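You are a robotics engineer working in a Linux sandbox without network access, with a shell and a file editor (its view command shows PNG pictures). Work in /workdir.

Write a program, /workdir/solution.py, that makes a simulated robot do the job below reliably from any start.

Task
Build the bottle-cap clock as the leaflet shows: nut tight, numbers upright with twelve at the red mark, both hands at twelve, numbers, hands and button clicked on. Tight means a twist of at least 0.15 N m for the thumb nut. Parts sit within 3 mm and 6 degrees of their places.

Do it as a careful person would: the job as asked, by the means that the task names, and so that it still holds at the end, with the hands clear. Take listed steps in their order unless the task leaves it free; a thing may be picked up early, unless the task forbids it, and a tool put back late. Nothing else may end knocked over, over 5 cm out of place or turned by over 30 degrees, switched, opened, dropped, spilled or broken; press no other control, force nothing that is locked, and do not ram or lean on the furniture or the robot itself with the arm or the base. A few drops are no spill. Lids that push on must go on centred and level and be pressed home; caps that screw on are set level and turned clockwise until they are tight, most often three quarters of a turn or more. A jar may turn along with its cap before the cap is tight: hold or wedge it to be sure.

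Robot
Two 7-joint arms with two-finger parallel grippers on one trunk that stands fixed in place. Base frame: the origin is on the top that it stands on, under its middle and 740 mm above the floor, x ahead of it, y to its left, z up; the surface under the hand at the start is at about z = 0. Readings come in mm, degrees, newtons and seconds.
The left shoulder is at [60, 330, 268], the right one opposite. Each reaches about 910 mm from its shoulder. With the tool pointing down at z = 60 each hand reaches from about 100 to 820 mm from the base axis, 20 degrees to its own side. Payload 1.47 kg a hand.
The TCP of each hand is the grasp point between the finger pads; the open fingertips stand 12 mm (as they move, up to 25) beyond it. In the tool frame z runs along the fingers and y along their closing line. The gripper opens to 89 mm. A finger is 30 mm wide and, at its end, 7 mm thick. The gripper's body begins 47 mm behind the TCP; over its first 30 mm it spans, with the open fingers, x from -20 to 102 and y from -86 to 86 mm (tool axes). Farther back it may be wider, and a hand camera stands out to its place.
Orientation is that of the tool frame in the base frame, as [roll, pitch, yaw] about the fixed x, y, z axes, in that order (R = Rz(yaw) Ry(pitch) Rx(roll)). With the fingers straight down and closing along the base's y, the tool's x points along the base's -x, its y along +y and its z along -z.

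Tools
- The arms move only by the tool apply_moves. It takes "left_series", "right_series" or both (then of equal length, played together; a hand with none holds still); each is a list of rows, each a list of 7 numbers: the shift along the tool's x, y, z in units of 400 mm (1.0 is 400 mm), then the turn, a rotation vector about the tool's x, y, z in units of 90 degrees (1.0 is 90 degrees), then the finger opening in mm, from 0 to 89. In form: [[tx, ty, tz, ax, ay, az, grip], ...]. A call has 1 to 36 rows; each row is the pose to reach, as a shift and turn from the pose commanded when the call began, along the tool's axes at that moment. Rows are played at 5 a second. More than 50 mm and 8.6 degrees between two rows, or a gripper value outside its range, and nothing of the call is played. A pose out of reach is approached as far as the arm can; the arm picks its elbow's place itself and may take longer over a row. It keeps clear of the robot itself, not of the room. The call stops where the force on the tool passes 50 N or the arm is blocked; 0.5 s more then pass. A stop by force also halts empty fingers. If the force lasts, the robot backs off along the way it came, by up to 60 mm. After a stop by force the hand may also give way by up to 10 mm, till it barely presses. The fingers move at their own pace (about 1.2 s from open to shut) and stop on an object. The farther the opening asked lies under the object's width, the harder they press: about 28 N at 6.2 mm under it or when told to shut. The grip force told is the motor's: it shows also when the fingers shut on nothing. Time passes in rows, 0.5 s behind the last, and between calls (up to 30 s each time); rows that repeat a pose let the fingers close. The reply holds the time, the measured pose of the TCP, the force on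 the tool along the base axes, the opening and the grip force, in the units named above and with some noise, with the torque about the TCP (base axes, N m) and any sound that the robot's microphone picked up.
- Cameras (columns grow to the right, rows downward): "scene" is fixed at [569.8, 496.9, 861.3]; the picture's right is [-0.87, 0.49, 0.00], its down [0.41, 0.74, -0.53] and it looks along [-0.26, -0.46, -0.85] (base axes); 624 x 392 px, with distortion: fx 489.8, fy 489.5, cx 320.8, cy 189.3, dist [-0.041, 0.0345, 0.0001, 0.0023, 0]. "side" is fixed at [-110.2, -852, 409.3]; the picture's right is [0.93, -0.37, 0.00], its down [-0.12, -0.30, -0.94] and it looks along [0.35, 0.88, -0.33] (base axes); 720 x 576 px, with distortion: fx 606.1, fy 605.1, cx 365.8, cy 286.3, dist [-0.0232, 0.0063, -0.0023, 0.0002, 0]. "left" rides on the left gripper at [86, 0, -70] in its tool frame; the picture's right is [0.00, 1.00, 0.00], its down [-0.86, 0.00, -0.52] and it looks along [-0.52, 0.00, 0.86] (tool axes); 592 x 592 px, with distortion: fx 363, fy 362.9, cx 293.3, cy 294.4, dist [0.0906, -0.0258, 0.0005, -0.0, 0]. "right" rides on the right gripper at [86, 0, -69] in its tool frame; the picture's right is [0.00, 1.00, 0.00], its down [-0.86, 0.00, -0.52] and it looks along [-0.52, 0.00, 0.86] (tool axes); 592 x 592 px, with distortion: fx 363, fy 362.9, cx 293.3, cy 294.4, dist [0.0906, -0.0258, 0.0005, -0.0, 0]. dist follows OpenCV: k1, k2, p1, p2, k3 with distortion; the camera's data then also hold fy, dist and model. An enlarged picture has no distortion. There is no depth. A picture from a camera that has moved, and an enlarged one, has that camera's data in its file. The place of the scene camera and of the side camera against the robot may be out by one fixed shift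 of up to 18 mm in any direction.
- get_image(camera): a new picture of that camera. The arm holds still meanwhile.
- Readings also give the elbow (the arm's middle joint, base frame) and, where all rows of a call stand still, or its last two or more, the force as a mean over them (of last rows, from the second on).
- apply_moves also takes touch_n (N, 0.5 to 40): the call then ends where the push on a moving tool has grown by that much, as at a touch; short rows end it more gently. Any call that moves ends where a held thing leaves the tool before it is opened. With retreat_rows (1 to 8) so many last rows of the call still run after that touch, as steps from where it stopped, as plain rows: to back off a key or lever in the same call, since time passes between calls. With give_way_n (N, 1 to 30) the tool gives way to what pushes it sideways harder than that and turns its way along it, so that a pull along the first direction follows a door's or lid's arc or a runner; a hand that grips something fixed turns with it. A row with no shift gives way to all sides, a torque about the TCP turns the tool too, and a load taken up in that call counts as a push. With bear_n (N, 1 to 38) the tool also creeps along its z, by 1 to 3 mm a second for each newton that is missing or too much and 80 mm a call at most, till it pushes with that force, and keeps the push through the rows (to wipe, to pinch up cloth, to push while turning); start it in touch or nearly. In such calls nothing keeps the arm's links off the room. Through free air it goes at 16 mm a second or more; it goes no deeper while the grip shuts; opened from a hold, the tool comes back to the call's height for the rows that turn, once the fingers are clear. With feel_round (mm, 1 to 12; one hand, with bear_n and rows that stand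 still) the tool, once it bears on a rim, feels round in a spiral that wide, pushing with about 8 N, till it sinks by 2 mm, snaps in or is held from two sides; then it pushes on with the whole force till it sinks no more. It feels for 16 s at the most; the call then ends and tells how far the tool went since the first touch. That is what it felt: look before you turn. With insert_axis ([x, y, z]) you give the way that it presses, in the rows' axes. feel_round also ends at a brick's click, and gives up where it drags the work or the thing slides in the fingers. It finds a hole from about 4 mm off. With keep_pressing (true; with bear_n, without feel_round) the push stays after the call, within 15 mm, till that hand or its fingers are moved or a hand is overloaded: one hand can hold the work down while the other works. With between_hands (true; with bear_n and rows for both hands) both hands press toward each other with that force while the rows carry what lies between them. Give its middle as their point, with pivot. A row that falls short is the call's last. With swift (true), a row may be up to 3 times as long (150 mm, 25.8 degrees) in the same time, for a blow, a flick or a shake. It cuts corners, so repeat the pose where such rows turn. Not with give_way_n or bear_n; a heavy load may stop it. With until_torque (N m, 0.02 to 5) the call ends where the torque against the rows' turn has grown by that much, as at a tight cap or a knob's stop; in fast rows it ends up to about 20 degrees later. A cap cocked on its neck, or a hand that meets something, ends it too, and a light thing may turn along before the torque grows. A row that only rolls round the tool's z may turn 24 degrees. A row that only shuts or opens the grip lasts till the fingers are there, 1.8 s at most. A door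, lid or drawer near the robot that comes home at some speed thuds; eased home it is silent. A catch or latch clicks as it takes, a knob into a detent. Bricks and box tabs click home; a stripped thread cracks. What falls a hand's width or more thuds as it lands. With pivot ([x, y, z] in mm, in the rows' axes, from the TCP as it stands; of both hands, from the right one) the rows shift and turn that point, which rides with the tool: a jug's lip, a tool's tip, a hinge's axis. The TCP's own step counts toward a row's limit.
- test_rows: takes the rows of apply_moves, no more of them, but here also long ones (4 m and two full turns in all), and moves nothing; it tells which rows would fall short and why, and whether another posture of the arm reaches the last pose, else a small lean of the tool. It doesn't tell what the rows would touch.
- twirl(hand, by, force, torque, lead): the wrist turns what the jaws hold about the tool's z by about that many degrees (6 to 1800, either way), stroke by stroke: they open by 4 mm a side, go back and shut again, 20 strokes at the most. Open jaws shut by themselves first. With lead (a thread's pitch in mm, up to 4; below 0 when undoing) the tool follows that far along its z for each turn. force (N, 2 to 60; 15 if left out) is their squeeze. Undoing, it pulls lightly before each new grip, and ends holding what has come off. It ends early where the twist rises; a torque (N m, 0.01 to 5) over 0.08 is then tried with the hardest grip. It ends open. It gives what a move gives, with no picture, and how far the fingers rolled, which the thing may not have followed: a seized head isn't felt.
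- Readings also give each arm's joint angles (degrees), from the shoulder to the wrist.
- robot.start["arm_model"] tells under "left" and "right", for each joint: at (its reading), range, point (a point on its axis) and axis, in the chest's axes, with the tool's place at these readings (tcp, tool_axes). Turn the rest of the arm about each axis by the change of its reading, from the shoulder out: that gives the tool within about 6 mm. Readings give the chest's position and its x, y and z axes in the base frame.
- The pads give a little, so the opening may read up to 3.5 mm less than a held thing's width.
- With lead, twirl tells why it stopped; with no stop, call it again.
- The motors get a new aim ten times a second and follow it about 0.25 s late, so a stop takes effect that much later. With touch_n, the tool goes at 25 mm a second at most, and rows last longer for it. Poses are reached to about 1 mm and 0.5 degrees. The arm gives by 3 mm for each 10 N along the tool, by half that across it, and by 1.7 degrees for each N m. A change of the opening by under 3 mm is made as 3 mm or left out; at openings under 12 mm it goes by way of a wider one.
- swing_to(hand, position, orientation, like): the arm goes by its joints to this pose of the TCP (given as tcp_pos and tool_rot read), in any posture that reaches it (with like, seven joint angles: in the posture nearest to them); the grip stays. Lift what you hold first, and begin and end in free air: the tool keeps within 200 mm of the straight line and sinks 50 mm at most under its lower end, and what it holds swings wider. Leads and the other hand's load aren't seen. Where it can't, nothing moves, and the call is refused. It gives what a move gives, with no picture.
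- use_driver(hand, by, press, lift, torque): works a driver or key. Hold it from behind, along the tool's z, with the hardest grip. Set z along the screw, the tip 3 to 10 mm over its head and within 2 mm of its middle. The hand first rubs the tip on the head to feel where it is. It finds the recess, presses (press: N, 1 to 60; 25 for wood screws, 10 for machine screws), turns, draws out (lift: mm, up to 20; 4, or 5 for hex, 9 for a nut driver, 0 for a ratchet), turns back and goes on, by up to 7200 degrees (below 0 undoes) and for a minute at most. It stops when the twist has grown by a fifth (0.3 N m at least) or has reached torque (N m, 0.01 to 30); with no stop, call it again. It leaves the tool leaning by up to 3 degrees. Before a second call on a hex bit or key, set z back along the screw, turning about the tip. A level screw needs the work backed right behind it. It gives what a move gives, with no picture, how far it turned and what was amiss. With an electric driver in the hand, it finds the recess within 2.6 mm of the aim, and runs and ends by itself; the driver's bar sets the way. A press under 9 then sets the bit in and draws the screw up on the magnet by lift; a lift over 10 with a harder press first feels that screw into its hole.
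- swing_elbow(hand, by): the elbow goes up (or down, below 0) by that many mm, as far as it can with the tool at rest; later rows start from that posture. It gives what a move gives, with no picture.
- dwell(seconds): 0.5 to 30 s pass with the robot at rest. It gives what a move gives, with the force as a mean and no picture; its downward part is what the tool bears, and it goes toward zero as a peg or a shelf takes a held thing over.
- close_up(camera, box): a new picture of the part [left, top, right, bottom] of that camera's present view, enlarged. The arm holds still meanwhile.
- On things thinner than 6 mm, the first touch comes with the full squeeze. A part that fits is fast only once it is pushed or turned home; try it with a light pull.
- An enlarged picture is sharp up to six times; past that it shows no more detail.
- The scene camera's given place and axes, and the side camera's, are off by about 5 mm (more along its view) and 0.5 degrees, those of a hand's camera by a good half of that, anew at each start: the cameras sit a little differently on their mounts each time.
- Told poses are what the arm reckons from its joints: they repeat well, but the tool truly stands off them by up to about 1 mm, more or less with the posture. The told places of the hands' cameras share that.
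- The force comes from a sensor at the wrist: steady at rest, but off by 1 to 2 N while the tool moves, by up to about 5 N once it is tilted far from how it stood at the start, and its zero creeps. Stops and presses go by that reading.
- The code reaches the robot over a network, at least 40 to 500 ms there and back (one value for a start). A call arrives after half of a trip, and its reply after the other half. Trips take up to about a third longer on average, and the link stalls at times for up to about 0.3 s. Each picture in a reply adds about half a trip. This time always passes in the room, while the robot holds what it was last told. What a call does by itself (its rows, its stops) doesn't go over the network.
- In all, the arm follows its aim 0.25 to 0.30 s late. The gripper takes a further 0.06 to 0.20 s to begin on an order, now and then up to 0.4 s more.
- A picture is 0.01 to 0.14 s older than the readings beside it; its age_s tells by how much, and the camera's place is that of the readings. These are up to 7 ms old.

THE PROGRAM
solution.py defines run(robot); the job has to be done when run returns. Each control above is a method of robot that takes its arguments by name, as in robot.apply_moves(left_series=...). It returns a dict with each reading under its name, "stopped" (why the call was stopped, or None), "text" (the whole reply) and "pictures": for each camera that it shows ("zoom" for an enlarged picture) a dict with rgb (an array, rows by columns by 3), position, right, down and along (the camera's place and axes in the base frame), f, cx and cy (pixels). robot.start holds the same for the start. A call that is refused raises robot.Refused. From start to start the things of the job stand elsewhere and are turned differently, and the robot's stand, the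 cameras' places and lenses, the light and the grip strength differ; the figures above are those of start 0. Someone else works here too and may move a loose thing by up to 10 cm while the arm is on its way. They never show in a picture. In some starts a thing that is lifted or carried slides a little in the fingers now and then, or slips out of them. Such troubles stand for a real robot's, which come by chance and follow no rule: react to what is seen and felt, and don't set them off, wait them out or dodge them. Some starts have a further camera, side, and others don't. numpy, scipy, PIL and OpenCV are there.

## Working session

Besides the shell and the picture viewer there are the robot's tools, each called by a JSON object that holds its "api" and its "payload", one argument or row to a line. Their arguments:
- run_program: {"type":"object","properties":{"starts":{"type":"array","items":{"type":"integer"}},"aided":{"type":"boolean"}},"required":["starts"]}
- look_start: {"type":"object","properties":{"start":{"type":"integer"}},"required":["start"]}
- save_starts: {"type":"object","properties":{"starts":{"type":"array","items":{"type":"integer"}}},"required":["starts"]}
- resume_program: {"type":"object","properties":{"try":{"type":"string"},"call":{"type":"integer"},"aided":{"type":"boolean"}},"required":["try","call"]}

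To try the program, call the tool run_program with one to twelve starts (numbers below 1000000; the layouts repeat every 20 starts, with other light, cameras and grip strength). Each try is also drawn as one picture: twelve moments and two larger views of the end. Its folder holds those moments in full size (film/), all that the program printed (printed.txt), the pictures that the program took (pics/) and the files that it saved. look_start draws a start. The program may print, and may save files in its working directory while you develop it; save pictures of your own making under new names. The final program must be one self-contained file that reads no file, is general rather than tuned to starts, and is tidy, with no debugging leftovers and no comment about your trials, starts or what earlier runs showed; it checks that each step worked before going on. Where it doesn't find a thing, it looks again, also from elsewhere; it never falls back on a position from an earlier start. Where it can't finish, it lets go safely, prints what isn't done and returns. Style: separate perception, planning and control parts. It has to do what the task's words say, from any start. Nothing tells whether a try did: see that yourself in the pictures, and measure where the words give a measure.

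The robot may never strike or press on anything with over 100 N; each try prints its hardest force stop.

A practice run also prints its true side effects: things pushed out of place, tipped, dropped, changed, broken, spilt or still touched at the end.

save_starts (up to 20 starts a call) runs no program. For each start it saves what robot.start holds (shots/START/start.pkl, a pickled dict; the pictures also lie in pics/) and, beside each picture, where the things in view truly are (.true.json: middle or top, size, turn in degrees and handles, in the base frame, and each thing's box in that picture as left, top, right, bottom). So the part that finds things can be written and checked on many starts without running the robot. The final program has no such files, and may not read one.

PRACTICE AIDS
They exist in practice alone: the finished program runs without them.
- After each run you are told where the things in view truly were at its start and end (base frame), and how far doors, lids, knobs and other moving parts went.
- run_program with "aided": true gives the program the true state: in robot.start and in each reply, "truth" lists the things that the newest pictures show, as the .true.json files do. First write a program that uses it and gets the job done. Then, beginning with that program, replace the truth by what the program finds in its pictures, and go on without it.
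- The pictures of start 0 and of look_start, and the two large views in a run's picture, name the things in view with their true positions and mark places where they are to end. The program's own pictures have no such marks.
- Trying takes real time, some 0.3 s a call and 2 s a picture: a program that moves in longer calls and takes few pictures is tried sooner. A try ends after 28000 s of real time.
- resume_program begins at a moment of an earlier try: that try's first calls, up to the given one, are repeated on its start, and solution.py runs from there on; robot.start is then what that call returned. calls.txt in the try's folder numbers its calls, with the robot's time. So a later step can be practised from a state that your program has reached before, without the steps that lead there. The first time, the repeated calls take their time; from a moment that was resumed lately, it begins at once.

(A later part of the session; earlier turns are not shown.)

```bash
cd /workdir && cat dev/opt.json && cat dev/res.sh && cat dev/build.sh && wc -l src/*.py solution.py && ls runs | tail -8
```

```text
{"resume":"/workdir/runs/021_start5/state18.pkl","stop":99}
#!/bin/bash
# res.sh run step [stop] : prepare a resume; prints the try and call
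d=$(ls -d /workdir/runs/$1*); s=$(printf %02d $2)
echo "{\"resume\":\"$d/state$s.pkl\",\"stop\":${3:-99}}" > /workdir/dev/opt.json
/workdir/dev/build.sh dev/log.py; basename $d; grep "^STEP $2 " $d/log.txt
#!/bin/bash
# build.sh [dev files...]  -> solution.py
cd /workdir; cat src/p*.py "$@" > solution.py; python3 -m py_compile solution.py && wc -l solution.py
   232 src/p0_geometry.py
   251 src/p1_kit.py
   246 src/p2_vision.py
   246 src/p3_finding.py
   418 src/p4_planning.py
   179 src/p5_control.py
   278 src/p6_looking.py
   187 src/p7_handling.py
   212 src/p8_job.py
  2383 solution.py
  4632 total
014_start5
015_start5
016_start5
017_start5
018_start5
019_start5
020_start5
021_start5
```

```bash
cd /workdir && cat src/p8_job.py
```

```text
# ---------------------------------------------------------------------------
# The job: the steps of the leaflet
# ---------------------------------------------------------------------------

LEAFLET = [MOVEMENT, DIAL, WASHER, NUT, *CAPS, HOUR_HAND, MINUTE_HAND, BUTTON]
NUT_TORQUE = 0.25
TRIES = 6


class Builder(Handler):
    def __init__(self, robot):
        super().__init__(robot)
        self.shaft_seen_by = None
        self.setbacks = 0

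    def steps(self):
        yield self.get_bearings
        for part in LEAFLET:
            if part is WASHER:
                yield self.take_stock
            yield functools.partial(self.fit, part)
        yield self.look_over

    def carry_out(self, step):
        """Does a step; after a setback the arm lets go and begins the step anew."""
        for self.setbacks in range(TRIES):
            try:
                if self.setbacks:
                    self.let_go()
                return step()
            except Missing:
                raise
            except (Trouble, self.arm.robot.Refused) as trouble:
                print(f"Setback: {trouble}.")
        raise Trouble(f"a step failed {TRIES} times")

    def fit(self, part):
        """Gets a part from wherever it is into its seat and makes it fast."""
        bench = self.bench
        if part not in self.last_seen and part in (MOVEMENT, DIAL):
            self.search(part, None)
            self.last_seen[part] = place_of(bench.poses[part])
        if part not in bench.poses:
            self.find_again(part)
        if not self.sits(part):
            self.insert(part, self.fetch(part))
            if part in CAPS or part is BUTTON:
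                self.arm.press(12)
            self.release()
        if part is NUT:
            self.tighten()
        elif part in (*CAPS, *HANDS, BUTTON):
            self.click(part)
        self.confirm(part)
        bench.fitted.append(part)
        if part in (MOVEMENT, DIAL, NUT):
            self.shaft_seen_by = None

    def offset(self, part):
        """How far a part is from its seat: aside, above, tilted and turned."""
        pose = inverse(self.bench.seat(part)) @ self.bench.poses[part]
        return length(pose[:2, 3]), pose[2, 3], tilt_of(pose), wrap(yaw_of(pose), part.period)

    def sits(self, part):
        """Whether the part lies in its seat, if not yet fast."""
        aside, above, tilt, turned = self.offset(part)
        return (aside < 2.5 and -2 < above < SEATS[part].slack and tilt < 12
                and (abs(turned) < 4 or part.period < 360 or part in HANDS))

    def find_again(self, part):
        self.search(part, self.last_seen.get(part))

    def fetch(self, part):
        """Takes the part so that it can go into its seat, and tells by what it is to be turned there.

        A part that lies awry, or out of reach of such a grasp, is first set down on the bare table.
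        """
        bench = self.bench
        for _ in range(5):
            source, seat = bench.poses[part], bench.seat(part)
            upright = tilt_of(source) < 5 or part is WASHER
            plan = upright and self.plan(part, fixed_targets(part, seat), 3.5, self.setbacks // 2)
            if plan:
                if part not in (MOVEMENT, *CAPS) and self.shaft_seen_by is not self.arm:
                    self.measure_shaft()
                    self.shaft_seen_by = self.arm
                self.take(part, plan)
                return turn(z=yaw_of(inverse(seat) @ plan.target))
            spots = bench.free_spots(part, place_of((source + seat) / 2 if upright else source))
            plan = self.plan(part, resting_targets(part, spots), 5, self.setbacks // 2)
            if not plan:
                raise Trouble(f"no grasp of the {part.name} is clear")
            self.take(part, plan)
            self.bring(shift(z=20) @ plan.target)
            self.set_down(plan.target)
            if not self.locate(part, self.last_seen[part]):
                self.find_again(part)
        raise Trouble(f"the {part.name} does not come to lie upright")

    def inspect(self, part, spread):
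        """Measures a part in its seat from where the camera stands, or else from another side."""
        bench = self.bench
        guess = bench.poses[part]
        pose = self.see(part, guess, spread, 3)
        if pose is None:
            self.withdraw(25)
            next(self.visit(carry(guess, part.middle), CLOSE_HEIGHT + part.size / 2, (60,)))
            pose = self.see(part, guess, spread, 3)
        if pose is None:
            self.forget(part, place_of(guess))
            raise Trouble(f"the {part.name} does not show in its seat")
        bench.poses[part] = pose
        return pose

    def on_shaft(self, part, height):
        """The part's pose, set level and centred on the shaft at a height over its seat."""
        return shift(z=height) @ self.bench.seat(part) @ turn(z=self.offset(part)[3])

    def tighten(self):
        """Screws the nut down until the wrist feels that it is tight."""
        arm, bench = self.arm, self.bench
        for _ in range(8):
            height = self.offset(NUT)[1]
            self.reach_round(NUT, self.on_shaft(NUT, max(height, 0)))
            start = arm.tool[2, 3]
            tight = arm.screw(1800, NUT_TORQUE)
            bench.poses[NUT] = self.on_shaft(NUT, max(height + arm.tool[2, 3] - start, 0))
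            if tight:
                self.withdraw()
                self.freshen()
                return
            self.inspect(NUT, (0.3, 0.3, 3, 1, 1, 10))
        raise Trouble("the nut does not become tight")

    def aim_hand(self, part):
        """Turns a hand that lies loose on the shaft to twelve, and brings it down to its catch."""
        arm, bench = self.arm, self.bench
        for _ in range(5):
            self.inspect(part, (0.5, 0.5, 4, 4, 4, 6))
            _, above, _, turned = self.offset(part)
            if abs(turned) < 2.5 and above < 3.5:
                return
            pose = self.on_shaft(part, above)
            self.reach_round(part, pose)
            arm.load = Load(part, inverse(arm.aim) @ pose, pose)
            arm.set_fingers(part.width - SQUEEZE)
            arm.move(self.on_shaft(part, above + 0.5) @ turn(z=-turned) @ inverse(arm.load.hold), pace=2)
            arm.feel_to(bench.seat(part) @ inverse(arm.load.hold), TOUCH, pace=1.5)
            self.release()
        raise Trouble(f"the {part.name} does not stay at twelve")

    def click(self, part):
        """Presses a part home unless it has clicked already."""
        arm = self.arm
        for force in (24, 32):
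            if arm.clicked:
                return
            if part in HANDS:
                self.aim_hand(part)
            self.press_home(part, force)
        if not arm.clicked:
            raise Trouble(f"the {part.name} does not click")

    def confirm(self, part):
        """Checks by a picture that the part is where it belongs."""
        arm, bench = self.arm, self.bench
        if arm.aim[2, 3] < 150:
            self.withdraw(max(SEATS[part].mouth, 20) if part is not DIAL else 70)
        if part in (MOVEMENT, DIAL, *CAPS):
            self.inspect(part, (1.5, 1.5, 1, 1, 1, 3))
        else:
            next(self.visit(place_of(bench.poses[part]), CLOSE_HEIGHT, (0,)))
            self.check_base()
            bench.poses[part] = self.on_shaft(part, 0)
            self.inspect(part, (0.3, 0.3, 3, 2, 2, 10))
        aside, above, tilt, turned = self.offset(part)
        if aside > 3 or abs(above) > 2 or tilt > 6 or (abs(turned) > 6 and part.period == 360):
            raise Trouble(f"the {part.name} is {aside:.1f} mm aside, {above:.1f} mm high and turned by {turned:.0f} degrees")

    def look_over(self):
        """Checks in one last view that all the parts are still in place."""
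        bench = self.bench
        next(self.visit(carry(bench.poses[DIAL], DIAL.middle), 130, (0,)))
        self.check_base()
        view = self.arm.look(carry(bench.poses[DIAL], DIAL.middle), 220)
        for part in (*CAPS, *HANDS, BUTTON):
            if refine([view], part, bench.poses[part], (1, 1, 0.3, 0, 0, 2), 1, bench.obstacles(part))[1] < 0.3:
                print(f"The {part.name} does not show clearly in the last view.")

    def stand_clear(self):
        for arm in self.arms.values():
            self.park(arm)


def run(robot):
    builder = Builder(robot)
    try:
        for step in builder.steps():
            builder.carry_out(step)
        closing = [builder.stand_clear]
    except Trouble as trouble:
        print(f"Giving up: {trouble}.")
        closing = [builder.let_go, builder.stand_clear]
    for action in closing:
        try:
            action()
        except (Trouble, robot.Refused) as trouble:
            print(f"While clearing the hands: {trouble}.")
    undone = [part.name for part in LEAFLET if part not in builder.bench.fitted]
    print(f"Not fitted: {', '.join(undone)}." if undone else "The clock is built.")
```

```bash
cd /workdir && cat src/p7_handling.py
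```

```text
# ---------------------------------------------------------------------------
# Control: taking a part up, carrying it and putting it down
# ---------------------------------------------------------------------------

SQUEEZE, LIFT, TOUCH = 8.0, 14.0, 3.5
NUDGES = [np.zeros(3)] * 2 + [radius * heading(angle) for radius, first in ((0.7, 0), (1.5, 45))
                              for angle in range(first, 360, 90)]


def way_out(tool):
    """The direction nearest to up in which open fingers pass by what is between them."""
    return unit(UP - tool[:3, 1] * tool[2, 1])


class Handler(Crew):
    def __init__(self, robot):
        super().__init__(robot)
        self.last_seen = {}

    def plan(self, part, targets, most_effort, passed_over=0):
        """The best plan that an arm can follow, after as many as are to be passed over; or None.

        The plan's arm is set to work.
        """
        source = shift(z=part.graze) @ self.bench.poses[part]
        refused, chosen = [], []
        for plan in plan_moves(self.chains, part, source, targets, self.bench.obstacles(part), most_effort):
            ends = source @ plan.grasp, plan.target @ plan.grasp
            if all(chain is not plan.chain or wrists_apart(end, tool) for chain, tool in refused for end in ends):
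                self.use(plan.chain)
                out_of_reach = [(plan.chain, end) for end in ends if self.arm.way_to(shift(z=HOVER) @ end) is None]
                refused += out_of_reach
                chosen += [] if out_of_reach else [plan]
                if len(chosen) > passed_over or len(refused) > 10:
                    break
        if not chosen:
            return None
        self.use(chosen[-1].chain)
        self.calibrate()
        return chosen[-1]

    def forget(self, part, point):
        self.bench.poses.pop(part, None)
        self.last_seen[part] = point

    def take(self, part, plan):
        """Goes over the part, makes sure that it is still there, grips it and lifts it."""
        arm, bench = self.arm, self.bench
        source = bench.poses[part]
        out = way_out(source @ plan.grasp)
        arm.opening = part.width + plan.room
        arm.travel(frame(out * (2 * HOVER if part is DIAL else HOVER)) @ source @ plan.grasp, self.obstacles())
        spread = (2, 2, 0.3, 0, 0, 3) if tilt_of(source) < 1 else (1, 1, 1, 1, 1, 1)
        seen = self.see(part, source, spread, 3)
        if seen is None:
            self.forget(part, place_of(source))
            raise Trouble(f"the {part.name} is no longer where it was")
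        grasp = seen @ plan.grasp
        bench.poses[part] = seen
        arm.move(frame(out * min(part.band[1] + 8, 20)) @ grasp)
        blocked = arm.feel_to(grasp, TOUCH, pace=1.5 if part.graze else 3) > 1.5 + part.graze
        self.forget(part, place_of(seen))
        if blocked:
            raise Trouble(f"the fingers met something on their way to the {part.name}")
        arm.load = Load(part, inverse(arm.tool) @ seen, seen)
        arm.set_fingers(part.width - SQUEEZE)
        self.check_grip()
        arm.move(frame(out * LIFT) @ arm.aim, pace=8)

    def check_grip(self):
        arm = self.arm
        part = arm.load.part
        self.last_seen[part] = place_of(arm.tool @ arm.load.hold)
        if not arm.is_holding():
            arm.load = None
            raise Trouble(f"the {part.name} is not in the fingers; they read {arm.width} mm")

    def check_load(self):
        """Measures how the part sits in the fingers."""
        arm, load = self.arm, self.arm.load
        self.check_grip()
        pose = self.see(load.part, arm.tool @ load.hold, (1.5, 1.5, 0.3, 1.5, 1.5, 2), 2, others=())
        if pose is None:
            raise Trouble(f"the {load.part.name} does not sit in the fingers as it was taken")
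        load.hold = inverse(arm.tool) @ pose

    def bring(self, pose):
        """Carries the load to this pose of its own."""
        self.arm.travel(pose @ inverse(self.arm.load.hold), self.obstacles())
        self.check_load()

    def release(self):
        """Opens the fingers a little; the part is taken to stay where it is."""
        arm, part = self.arm, self.arm.load.part
        self.bench.poses[part] = arm.tool @ arm.load.hold
        arm.load = None
        arm.set_fingers(max(part.width, arm.width) + RELEASE_ROOM)

    def withdraw(self, by=HOVER):
        self.arm.move(frame(way_out(self.arm.aim) * by) @ self.arm.aim, pace=15)

    def set_down(self, pose):
        """From above, lowers the load to a pose or until it touches, and leaves it there."""
        arm, part = self.arm, self.arm.load.part
        arm.feel_to(pose @ inverse(arm.load.hold), TOUCH)
        self.release()
        self.forget(part, carry(pose, part.middle))
        self.withdraw()

    def insert(self, part, spin):
        """Lowers the load into its seat, turned by spin; where it catches, tries again a little aside."""
        arm, seat = self.arm, SEATS[part]
        self.bring(shift(z=seat.mouth + 8) @ self.bench.seat(part) @ spin)
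        if part is not DIAL:
            self.check_base()
        arm.clicked = False
        for nudge in NUDGES:
            goal = frame(nudge) @ self.bench.seat(part) @ spin @ inverse(arm.load.hold)
            arm.move(shift(z=seat.mouth + 2) @ goal, pace=5)
            arm.feel_to(shift(z=seat.drop - 0.5) @ goal, TOUCH, pace=1.5)
            self.check_grip()
            if arm.tool[2, 3] - goal[2, 3] < seat.slack:
                return
            arm.move(shift(z=seat.mouth + 4) @ goal, pace=5)
            self.check_load()
        raise Trouble(f"the {part.name} catches above its seat")

    def upright_grasp(self, part, pose):
        """The tool's pose, straight down and turned as little as may be, for a part that stands on the shaft."""
        step = 180 if part.period == 360 else part.period
        yaw = yaw_of(pose @ part.holds[0])
        yaw += step * round(wrap(yaw_of(self.arm.aim) - yaw) / step)
        x, y, _ = place_of(self.bench.seat(part))
        return pointing_down((x, y, pose[2, 3] + 1.5 + fingertip(part.width)), yaw)

    def reach_round(self, part, pose):
        """Puts the open fingers on both sides of a part on the shaft."""
        arm, grasp = self.arm, self.upright_grasp(part, pose)
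        arm.opening = part.width + GRASP_ROOM
        distance, angle = gap_between(arm.aim, grasp)
        if distance > 4 or angle > 10:
            self.come_over(shift(z=15) @ grasp)
        if arm.feel_to(grasp, TOUCH) > 2:
            raise Trouble(f"the fingers met something beside the {part.name}")

    def come_over(self, tool):
        """Goes to a pose over the board; from near by it only rises first."""
        arm = self.arm
        if length(place_of(arm.aim) - place_of(tool)) > 60 or gap_between(arm.aim, tool)[1] > 45:
            arm.travel(tool, self.obstacles())
        else:
            self.withdraw(max(tool[2, 3] - arm.aim[2, 3], 0))
            arm.move(tool, pace=15)

    def press_home(self, part, force):
        """Presses on the top of a part in its seat with the fingertips, which keep clear of the shaft."""
        arm = self.arm
        opening = 6.0 if part in HANDS else 0.0
        top = place_of(self.bench.seat(part)) + UP * (part.corners[:, 2].max() + fingertip(opening))
        tool = pointing_down(top, yaw_of(arm.aim))
        self.come_over(shift(z=7) @ tool)
        arm.set_fingers(opening)
        if arm.feel_to(shift(z=-1) @ tool, TOUCH, pace=1.5) > 5:
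            raise Trouble(f"the {part.name} stands too high to be pressed home")
        arm.press(force)
        arm.move(shift(z=7) @ tool, pace=5)
        arm.set_fingers(part.width + GRASP_ROOM)

    def let_go(self):
        """Frees the working arm: puts its load back where it came from and rises."""
        arm = self.arm
        arm.wait()
        arm.reckon()
        if arm.load and not arm.is_holding():
            self.forget(arm.load.part, place_of(arm.tool @ arm.load.hold))
            arm.load = None
        if arm.load:
            source = arm.load.source
            self.withdraw(max(0, 100 - arm.aim[2, 3]))
            arm.travel(shift(z=HOVER) @ source @ inverse(arm.load.hold), self.obstacles())
            self.set_down(source)
        elif arm.aim[2, 3] < 130:
            arm.set_fingers(arm.width + RELEASE_ROOM)
            self.withdraw(50)
        self.freshen()
```

```bash
cd /workdir && cat src/p5_control.py src/p6_looking.py
```

```text
# ---------------------------------------------------------------------------
# Control: one arm with its fingers and its camera
# ---------------------------------------------------------------------------

STIFFNESS = 2.8  # N for each mm that the arm is told to go beyond a touch
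CLICK_TRAVEL = 1.0
THREAD_PITCH = 1.0


class Arm:
    def __init__(self, robot, side):
        self.robot, self.side = robot, side
        self.chain = Chain(robot.start, side)
        self.lens = Lens()
        self.load, self.clicked = None, False
        self.note(robot.start)
        self.reckon()
        self.opening = min(self.width, 89.0)
        self.camera = robot.start["pictures"][side]
        self.mount = inverse(self.tool) @ told_pose(self.camera)

    def note(self, reply):
        rotation = Rotation.from_euler("xyz", reply[f"{self.side}_tool_rot"], degrees=True)
        self.tool = frame(reply[f"{self.side}_tcp_pos"], rotation.as_matrix())
        self.angles = np.array(reply[f"{self.side}_joint angles"])
        self.force = np.array(reply[f"{self.side}_contact_force"])
        self.width = reply[f"{self.side}_gripper_width"]
        self.reply = reply
        self.listen(reply)

    def listen(self, reply):
        self.clicked |= bool(re.search(r"heard.*(snap|click)", reply["text"]))

    def reckon(self, aim=None):
        """Keeps track of the commanded pose, from which rows count; the tool strays about it a little."""
        self.readings = 1 if aim is None else min(self.readings + 1, 6)
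        self.aim = self.tool if aim is None else aim @ motion(six_of(inverse(aim) @ self.tool) / self.readings)

    def rows(self, poses):
        """The rows that lead through the poses; their turns run on past half a circle."""
        rows, before = [], np.zeros(3)
        for pose in poses:
            six = six_of(inverse(self.aim) @ pose)
            before = min((six[3:] - extra * unit(six[3:]) for extra in (0, 360)), key=lambda way: length(way - before))
            rows.append([*map(float, six[:3] / 400), *map(float, before / 90), self.opening])
        return {f"{self.side}_series": rows}

    def play(self, poses, pace=40.0, rest=0, **options):
        """Moves through the poses, pace mm a row at most; tells why it was stopped, if it was."""
        steps = subdivide([self.aim, *poses], pace)
        steps += steps[-1:] * rest
        while steps:
            count = 1
            while count < min(len(steps), 36) and gap_between(self.aim, steps[count])[1] < 165:
                count += 1
            start, end = self.aim, steps[count - 1]
            self.note(self.robot.apply_moves(**self.rows(steps[:count]), **options))
            if self.reply["stopped"] and "touch_n" in options:
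                way = unit(place_of(end) - place_of(start))
                self.aim = frame(place_of(start) + way * (way @ (place_of(self.tool) - place_of(start))), end[:3, :3])
            elif self.reply["stopped"] or "bear_n" in options or gap_between(self.tool, end)[0] > 2:
                self.reckon()
            elif gap_between(start, end)[0] > 10:
                self.reckon(end)
            else:
                self.aim = end
            if self.reply["stopped"]:
                return self.reply["stopped"]
            steps = steps[count:]
        return None

    def can_play(self, poses):
        rows = self.rows(poses[::math.ceil(len(poses) / 30)] + poses[-1:])
        return "fall short" not in self.robot.test_rows(**rows)["text"]

    def move(self, pose, pace=40.0):
        self.follow([pose], pace)

    def feel_to(self, pose, push=3.0, pace=3.0):
        """Moves gently toward a pose until something pushes back; tells how many mm are left."""
        way = unit(place_of(pose) - place_of(self.aim))
        self.play([pose], pace, touch_n=push)
        return float(way @ (place_of(pose) - place_of(self.tool)))

    def press(self, force):
        """From a touch, pushes straight down with about this force and eases off again."""
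        touch = self.aim
        deep = shift(z=-CLICK_TRAVEL - force / STIFFNESS) @ touch
        poses = subdivide([touch, deep], 1.0) + [deep] * 2 + subdivide([deep, shift(z=-CLICK_TRAVEL / 2) @ touch], 2.0)
        self.note(self.robot.apply_moves(**self.rows(poses)))
        if self.reply["stopped"]:
            self.reckon()
            raise Trouble(f"a press was stopped: {self.reply['stopped']}")
        self.aim = poses[-1]

    def screw(self, by, torque):
        """Turns what stands between the jaws, following its thread; tells whether it became tight."""
        self.note(self.robot.twirl(hand=self.side, by=by, force=15, torque=torque, lead=math.copysign(THREAD_PITCH, by)))
        self.opening = self.width
        tight = "rose to the torque" in (self.reply["stopped"] or "")
        self.reckon()
        return tight

    def way_to(self, goal, obstacles=()):
        """A clear way to the goal that the arm can follow, or None."""
        opening = round(self.width if self.load else max(self.width, self.opening))
        cloud = finger_cloud(opening) + body_cloud(opening)
        if self.load:
            cloud += part_cloud(self.load.part).moved(self.load.hold)
        ways = routes(self.chain, self.aim, self.angles, goal, cloud, obstacles, low=bool(self.load))
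        return next(filter(self.can_play, itertools.islice(ways, 5)), None)

    def follow(self, way, pace=40.0):
        stopped = self.play(way, pace, rest=1)
        if stopped or gap_between(self.tool, way[-1])[0] > 4:
            raise Trouble(f"the {self.side} arm did not get to its goal: {stopped or 'it fell short'}")

    def travel(self, goal, obstacles):
        way = self.way_to(goal, obstacles)
        if way is None:
            raise Trouble(f"the {self.side} arm found no clear way")
        self.follow(way)

    def swing(self, goal):
        """Goes by the joints, through free air, and ends with the elbow up."""
        angles = self.chain.solve(goal)
        if angles is None:
            raise Trouble(f"a pose is out of the {self.side} arm's reach")
        orientation = Rotation.from_matrix(goal[:3, :3]).as_euler("xyz", degrees=True)
        self.note(self.robot.swing_to(hand=self.side, position=place_of(goal).tolist(),
                                      orientation=orientation.tolist(), like=angles.tolist()))
        self.wait()
        self.reckon()

    def is_holding(self):
        return -4 < self.width - self.load.part.width < 2

    def wait(self, seconds=0.5):
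        self.note(self.robot.dwell(seconds=seconds))

    def set_fingers(self, opening):
        self.opening = float(np.clip(opening, 0, 89))
        self.play([self.aim], rest=1)

    def look(self, point=None, size=None):
        """A view of a field size mm wide around a point, or of all that the camera sees."""
        rows, columns = self.camera["rgb"].shape[:2]
        window = [0, 0, columns, rows]
        if point is not None:
            seen = carry(inverse(self.tool @ self.mount @ self.lens.offset), point)
            flat = seen[:2] / max(seen[2], 1.0)
            flat *= 1 + self.camera["dist"][0] * min(flat @ flat, 1.0)
            half = np.clip(self.camera["f"] * size / 2 / max(seen[2], 1.0), columns / 12, min(rows, columns) / 2)
            middle = np.clip(flat * self.camera["f"] + (self.camera["cx"], self.camera["cy"]),
                             half, (columns - half, rows - half))
            window = [*(middle - half), *(middle + half)]
        reply = self.robot.close_up(camera=self.side, box=[float(edge) for edge in window])
        self.listen(reply)
        return View(reply["pictures"]["zoom"], self.lens, self.tool, finger_solids(self.width))


@dataclass
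class Load:
    """A part in the fingers, its pose in the tool's frame, and where it came from."""
    part: Part
    hold: np.ndarray
    source: np.ndarray


def subdivide(poses, pace, sweep=8.0):
    """The poses after the first, with steps between them of at most pace mm and sweep degrees."""
    steps = []
    for before, after in zip(poses, poses[1:]):
        six = six_of(inverse(before) @ after)
        count = max(1, math.ceil(max(length(six[:3]) / pace, length(six[3:]) / sweep)))
        steps += [before @ motion(six * k / count) for k in range(1, count + 1)]
    return steps


# ---------------------------------------------------------------------------
# Control: two arms that take turns, and looking for things with them
# ---------------------------------------------------------------------------

# Rounds of views from high above: the arm, and its camera's x and y.
SURVEYS = ((("left", 300, 370), ("left", 300, 30), ("right", 300, -400)),
           (("right", 370, -520), ("right", 380, -200), ("left", 380, 120), ("left", 350, 420)))
SURVEY_HEIGHT, WIDE_HEIGHT, CLOSE_HEIGHT = 520.0, 290.0, 75.0
LOOSE_PARTS = (WASHER, NUT, HOUR_HAND, MINUTE_HAND, BUTTON)
WELL_SEEN = 0.55


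class Crew:
    """Both arms; one works at a time while the other keeps out of its way."""

    def __init__(self, robot):
        self.arms = {side: Arm(robot, side) for side in ("left", "right")}
        self.bench = Bench([arm.chain for arm in self.arms.values()])
        self.arm = self.arms["left"]
        self.calibrated_on = {}
        self.overviews = []

    @property
    def chains(self):
        return [self.arm.chain] + [arm.chain for arm in self.arms.values() if arm is not self.arm]

    def use(self, chain):
        for arm in self.arms.values():
            if arm.chain is chain:
                self.arm = arm
            else:
                self.park(arm)

    def use_for(self, *points):
        """Sets to work the arm that reaches the points best, with its camera calibrated."""
        def effort(chain):
            far = max(length((point - chain.foot)[:2]) for point in points)
            return max(far - 640, 0) + far / 100 + 4 * (chain is not self.arm.chain)

        self.use(min(self.chains, key=effort))
        self.calibrate()

    def park(self, arm):
        goal = parking_pose(arm.chain, self.bench)
        if gap_between(arm.tool, goal)[0] > 30:
            self.rise(arm)
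            arm.swing(goal)

    def rise(self, arm):
        """Lifts the tool into free air."""
        azimuth, radius, z, *_, roll = arm.chain.polar(arm.tool, arm.angles)
        if z < 220:
            arm.travel(arm.chain.from_polar((azimuth, np.clip(radius, 270, 430), 260, 0, 0, roll)), self.obstacles())

    def freshen(self):
        """Brings the arm back into its usual posture, elbow up."""
        self.rise(self.arm)
        azimuth, radius, z, *_ = self.arm.chain.polar(self.arm.tool)
        self.arm.swing(self.arm.chain.from_polar((azimuth, np.clip(radius, 270, 400), max(z, 280), 0, 0, 0)))

    def obstacles(self):
        return self.bench.obstacles()

    def visit(self, point, height, rolls):
        """Takes the camera to a vantage near each roll in turn, beginning at the nearer end."""
        arm, obstacles = self.arm, self.obstacles()
        arm.opening = max(arm.opening, 89.0 if height > 150 else 60.0)
        now = arm.chain.polar(arm.tool, arm.angles)[5]
        visited = []
        for roll in sorted(rolls, reverse=abs(max(rolls) - now) < abs(min(rolls) - now)):
            tools = itertools.islice(vantages(arm, point, height, roll, visited, obstacles), 5)
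            way = next(filter(None, (arm.way_to(tool, obstacles) for tool in tools)), None)
            if way:
                arm.follow(way)
                visited.append(way[-1])
                yield arm
        if len(visited) < min(len(rolls), 2):
            raise Trouble(f"the {arm.side} arm has no vantage of {np.round(point)}")

    def survey(self, stands):
        """Views of the whole table from high above."""
        views = []
        for side, x, y in stands:
            self.use(self.arms[side].chain)
            self.rise(self.arm)
            self.arm.swing(overhead_pose(self.arm, (x, y, SURVEY_HEIGHT)))
            self.arm.set_fingers(89)
            if not self.arm.lens.cast.any():
                self.arm.lens.learn_cast(self.arm.look())
            views.append(self.arm.look())
        return views

    def get_bearings(self):
        """Finds the large things, the papers and the movement."""
        bench, views = self.bench, []
        for stands in SURVEYS:
            views += self.survey(stands)
            for thing in (CRADLE, DIAL, TRAY, STRIP):
                taken = [bench.solids(other)[0] for other in bench.poses]
                pose = bench.poses.get(thing, find_large(views, thing, RISER_TOP * (thing is DIAL), taken))
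                if pose is not None:
                    bench.poses[thing] = pose
            missing = [thing.name for thing in (CRADLE, DIAL, TRAY, STRIP) if thing not in bench.poses]
            if not missing:
                break
        else:
            raise Trouble(f"not found: {', '.join(missing)}")
        bench.poses[DIAL] = facing_right_way(views, DIAL, bench.poses[DIAL])
        bench.stands = [RISER.moved(shift(z=-RISER_TOP) @ bench.poses[DIAL])]
        self.add_overviews(views)

    def add_overviews(self, views):
        """Learns from wide views where the papers stand and where the table is bare."""
        self.overviews += views
        self.bench.papers = find_papers(self.overviews, self.bench.stands[:1] + self.bench.solids(DIAL)[:1])
        grid = map_grid((150, 560))
        roomy = bare_table(self.overviews, grid) > 45
        self.bench.bare_spots = list(grid[::5, ::5][roomy[::5, ::5]])

    def calibrate(self):
        """Measures how the working arm's camera sits, on the cradle or on the board once that lies there."""
        arm, bench = self.arm, self.bench
        thing = DIAL if DIAL in bench.fitted else CRADLE
        if self.calibrated_on.get(arm.side) is thing:
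            return
        guess = level(bench.poses[thing])
        guess[2, 3] = CRADLE_SEAT * (thing is DIAL)
        point = carry(guess, thing.middle)
        views = [arm.look(point, 1.15 * thing.size) for height, rolls in ((215, (0,)), (100, (-120, -40, 40, 120)))
                 for _ in self.visit(point, height, rolls)]
        others = [solid for part in bench.fitted if part is not thing for solid in bench.solids(part)]
        own_poses = [find_near(view, thing, guess) for view in views]
        pose = calibrate(views, thing.shape, guess, own_poses, others)
        pose = facing_right_way(views, thing, pose)
        if agreement(views, thing.shape, pose, None, others) < 0.45:
            raise Trouble(f"the {arm.side} camera does not show the {thing.name} as expected")
        if thing is DIAL:
            bench.move_board(pose)
        else:
            bench.poses[thing] = pose
        self.calibrated_on[arm.side] = thing

    def see(self, part, guess, spread, reach, others=None):
        """The part's pose near the guess, from where the camera stands; None if it isn't there."""
        point = carry(guess, part.middle)
        view = self.arm.look(point, 1.15 * part.size + 16)
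        if others is None:
            others = self.bench.near(point, part)
        pose, shown = refine([view], part, guess, spread, reach, others)
        return pose if shown > WELL_SEEN else None

    def check_base(self):
        """Measures anew the cradle, or the board once that lies on it, from where the camera stands."""
        arm, bench = self.arm, self.bench
        thing = DIAL if DIAL in bench.fitted else CRADLE
        others = [solid for part in bench.fitted if part is not thing for solid in bench.solids(part)]
        if arm.load:
            others += [solid.moved(arm.tool @ arm.load.hold) for solid in arm.load.part.shape.solids]
        view = arm.look(carry(bench.poses[thing], thing.middle), 1.05 * thing.size)
        pose = fit([view], thing.shape, bench.poses[thing], (2, 2, 0.5, 0.1, 0.1, 0.7), (3, 2, 1.4, 1, 0.6), None, others)
        if agreement([view], thing.shape, pose, None, others) < 0.4:
            raise Trouble(f"the {thing.name} does not show where it was")
        if thing is DIAL:
            bench.move_board(pose)
        else:
            bench.poses[thing] = pose

    def measure_shaft(self):
        """Measures where the movement's shaft stands."""
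        bench = self.bench
        point, views = carry(bench.poses[MOVEMENT], (0, 0, 42)), []
        for arm in self.visit(point, 65, (-45, 45)):
            views.append(arm.look(point, 60))
        self.check_base()
        others = [solid for part in bench.fitted if part is not MOVEMENT for solid in bench.solids(part)]
        pose = fit(views, SHAFT, bench.poses[MOVEMENT], (2, 2, 0.5, 0, 0, 0), (2, 1.5, 1, 0.6, 0.4, 0.3), None, others)
        if agreement(views, SHAFT, pose, None, others) < 0.35:
            raise Trouble("the shaft does not show in the middle of the board")
        bench.poses[MOVEMENT] = pose

    def wide_view(self, point):
        self.use_for(point)
        return next(self.visit(point, WIDE_HEIGHT, (0,))).look()

    def take_stock(self):
        """Finds the loose parts about the strip and reads the caps on the tray."""
        bench = self.bench
        view = self.wide_view(place_of(bench.poses[STRIP]) + (30, 0, 0))
        bench.poses[STRIP] = level(find_near(view, STRIP, bench.poses[STRIP], held=True))
        self.add_overviews([view])
        self.read_caps()
        for part in LOOSE_PARTS:
            self.find_in([view], part)
        if WASHER in bench.poses:
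            x, y, z = place_of(bench.poses[WASHER])
            bench.stands += [turned_body([(radius, 0), (radius, max(z + top, 1))], 12, (x, y))
                             for radius, top in ((8.5, -1), (3.5, 7))]

    def read_caps(self):
        bench = self.bench
        point = carry(bench.poses[TRAY], (0, 0, 25))
        self.use_for(point)
        for arm in self.visit(point, 210, (-90, 90)):
            view = arm.look(point, 280)
            bench.poses[TRAY] = level(find_near(view, TRAY, bench.poses[TRAY], held=True))
            unread = [cap for cap in CAPS if cap not in bench.poses]
            bench.poses.update(read_tray(view, bench.poses[TRAY], unread))
            if all(cap in bench.poses for cap in CAPS):
                break
        bench.stands += [turned_body([(12, 0), (12, 28)], 12, carry(bench.poses[TRAY], place)[:2]) for place in TRAY_PLACES]

    def find_in(self, views, part):
        """Takes a close look at what the wide views show of the part's paint; tells whether that was the part."""
        if part is DIAL:
            return self.find_board(views)
        tried = []
        for view in views:
            for blob in blobs_of(view, part, self.bench.lookalikes(part), 12)[:3]:
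                point = self.on_surface(view, blob.middle, part)
                if all(length(point - other) > 25 for other in tried):
                    tried.append(point)
                    if self.locate(part, point):
                        return True
        return False

    def on_surface(self, view, pixel, part):
        """The point just above whatever lies under a pixel."""
        points = np.array([view.at_height(pixel, z) for z in range(70, 0, -2)])
        gaps = np.min([solid.distance(points) for solid in self.bench.obstacles(part)], axis=0)
        return points[np.argmax((gaps < 4) | (points[:, 2] < 5))]

    def locate(self, part, point):
        """Measures from three sides how a part lies near the point; tells whether it is there."""
        self.use_for(point, place_of(self.bench.poses[CRADLE]))
        known, blobs = self.bench.lookalikes(part), []
        for arm in self.visit(point, CLOSE_HEIGHT + part.size / 2, (-90, 0, 90)):
            view = arm.look(point, 1.3 * part.size + 40)
            found = blobs_of(view, part, known, point[2])
            if found:
                blobs.append(min(found, key=lambda blob: length(blob.middle - view.project(point))))
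        pose = pose_from_blobs(blobs, part, self.bench.near(point - 5 * UP, part)) if len(blobs) > 1 else None
        if pose is None:
            return False
        if part in (WASHER, NUT) and tilt_of(pose) > 90:
            pose = pose @ frame(part.middle) @ turn(x=180) @ frame(-part.middle)
        if tilt_of(pose) < 4:
            pose = refine([blob.view for blob in blobs], part, level(pose), (1, 1, 1, 0, 0, 2), 1)[0]
        self.bench.poses[part] = pose
        return True

    def find_board(self, views):
        guess = find_large(views, DIAL, RISER_TOP)
        if guess is None:
            return False
        point = carry(guess, DIAL.middle)
        self.use_for(point, place_of(self.bench.poses[CRADLE]))
        views = [arm.look(point, 330) for arm in self.visit(point, 210, (-60, 60))]
        pose = fit(views, DIAL.shape, find_near(views[-1], DIAL, guess), (5, 5, 15, 5, 5, 3), (6, 4, 3, 2, 1.4, 1, 0.6))
        if agreement(views, DIAL.shape, pose) < WELL_SEEN:
            return False
        self.bench.poses[DIAL] = facing_right_way(views, DIAL, level(pose) if tilt_of(pose) < 1 else pose)
        return True

    def search(self, part, last_seen):
        """Looks for a part where it was last seen, then where it may have got to, then everywhere."""
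        bench = self.bench
        bench.poses.pop(part, None)
        if last_seen is None and self.find_in(self.overviews, part):
            return
        for point in [last_seen] + [place_of(bench.poses[thing]) for thing in (CRADLE, STRIP, TRAY)]:
            if point is not None and self.find_in([self.wide_view(point * (1, 1, 0))], part):
                return
        for stands in SURVEYS:
            if self.find_in(self.survey(stands), part):
                return
        raise Missing(f"the {part.name} is nowhere to be seen")
```

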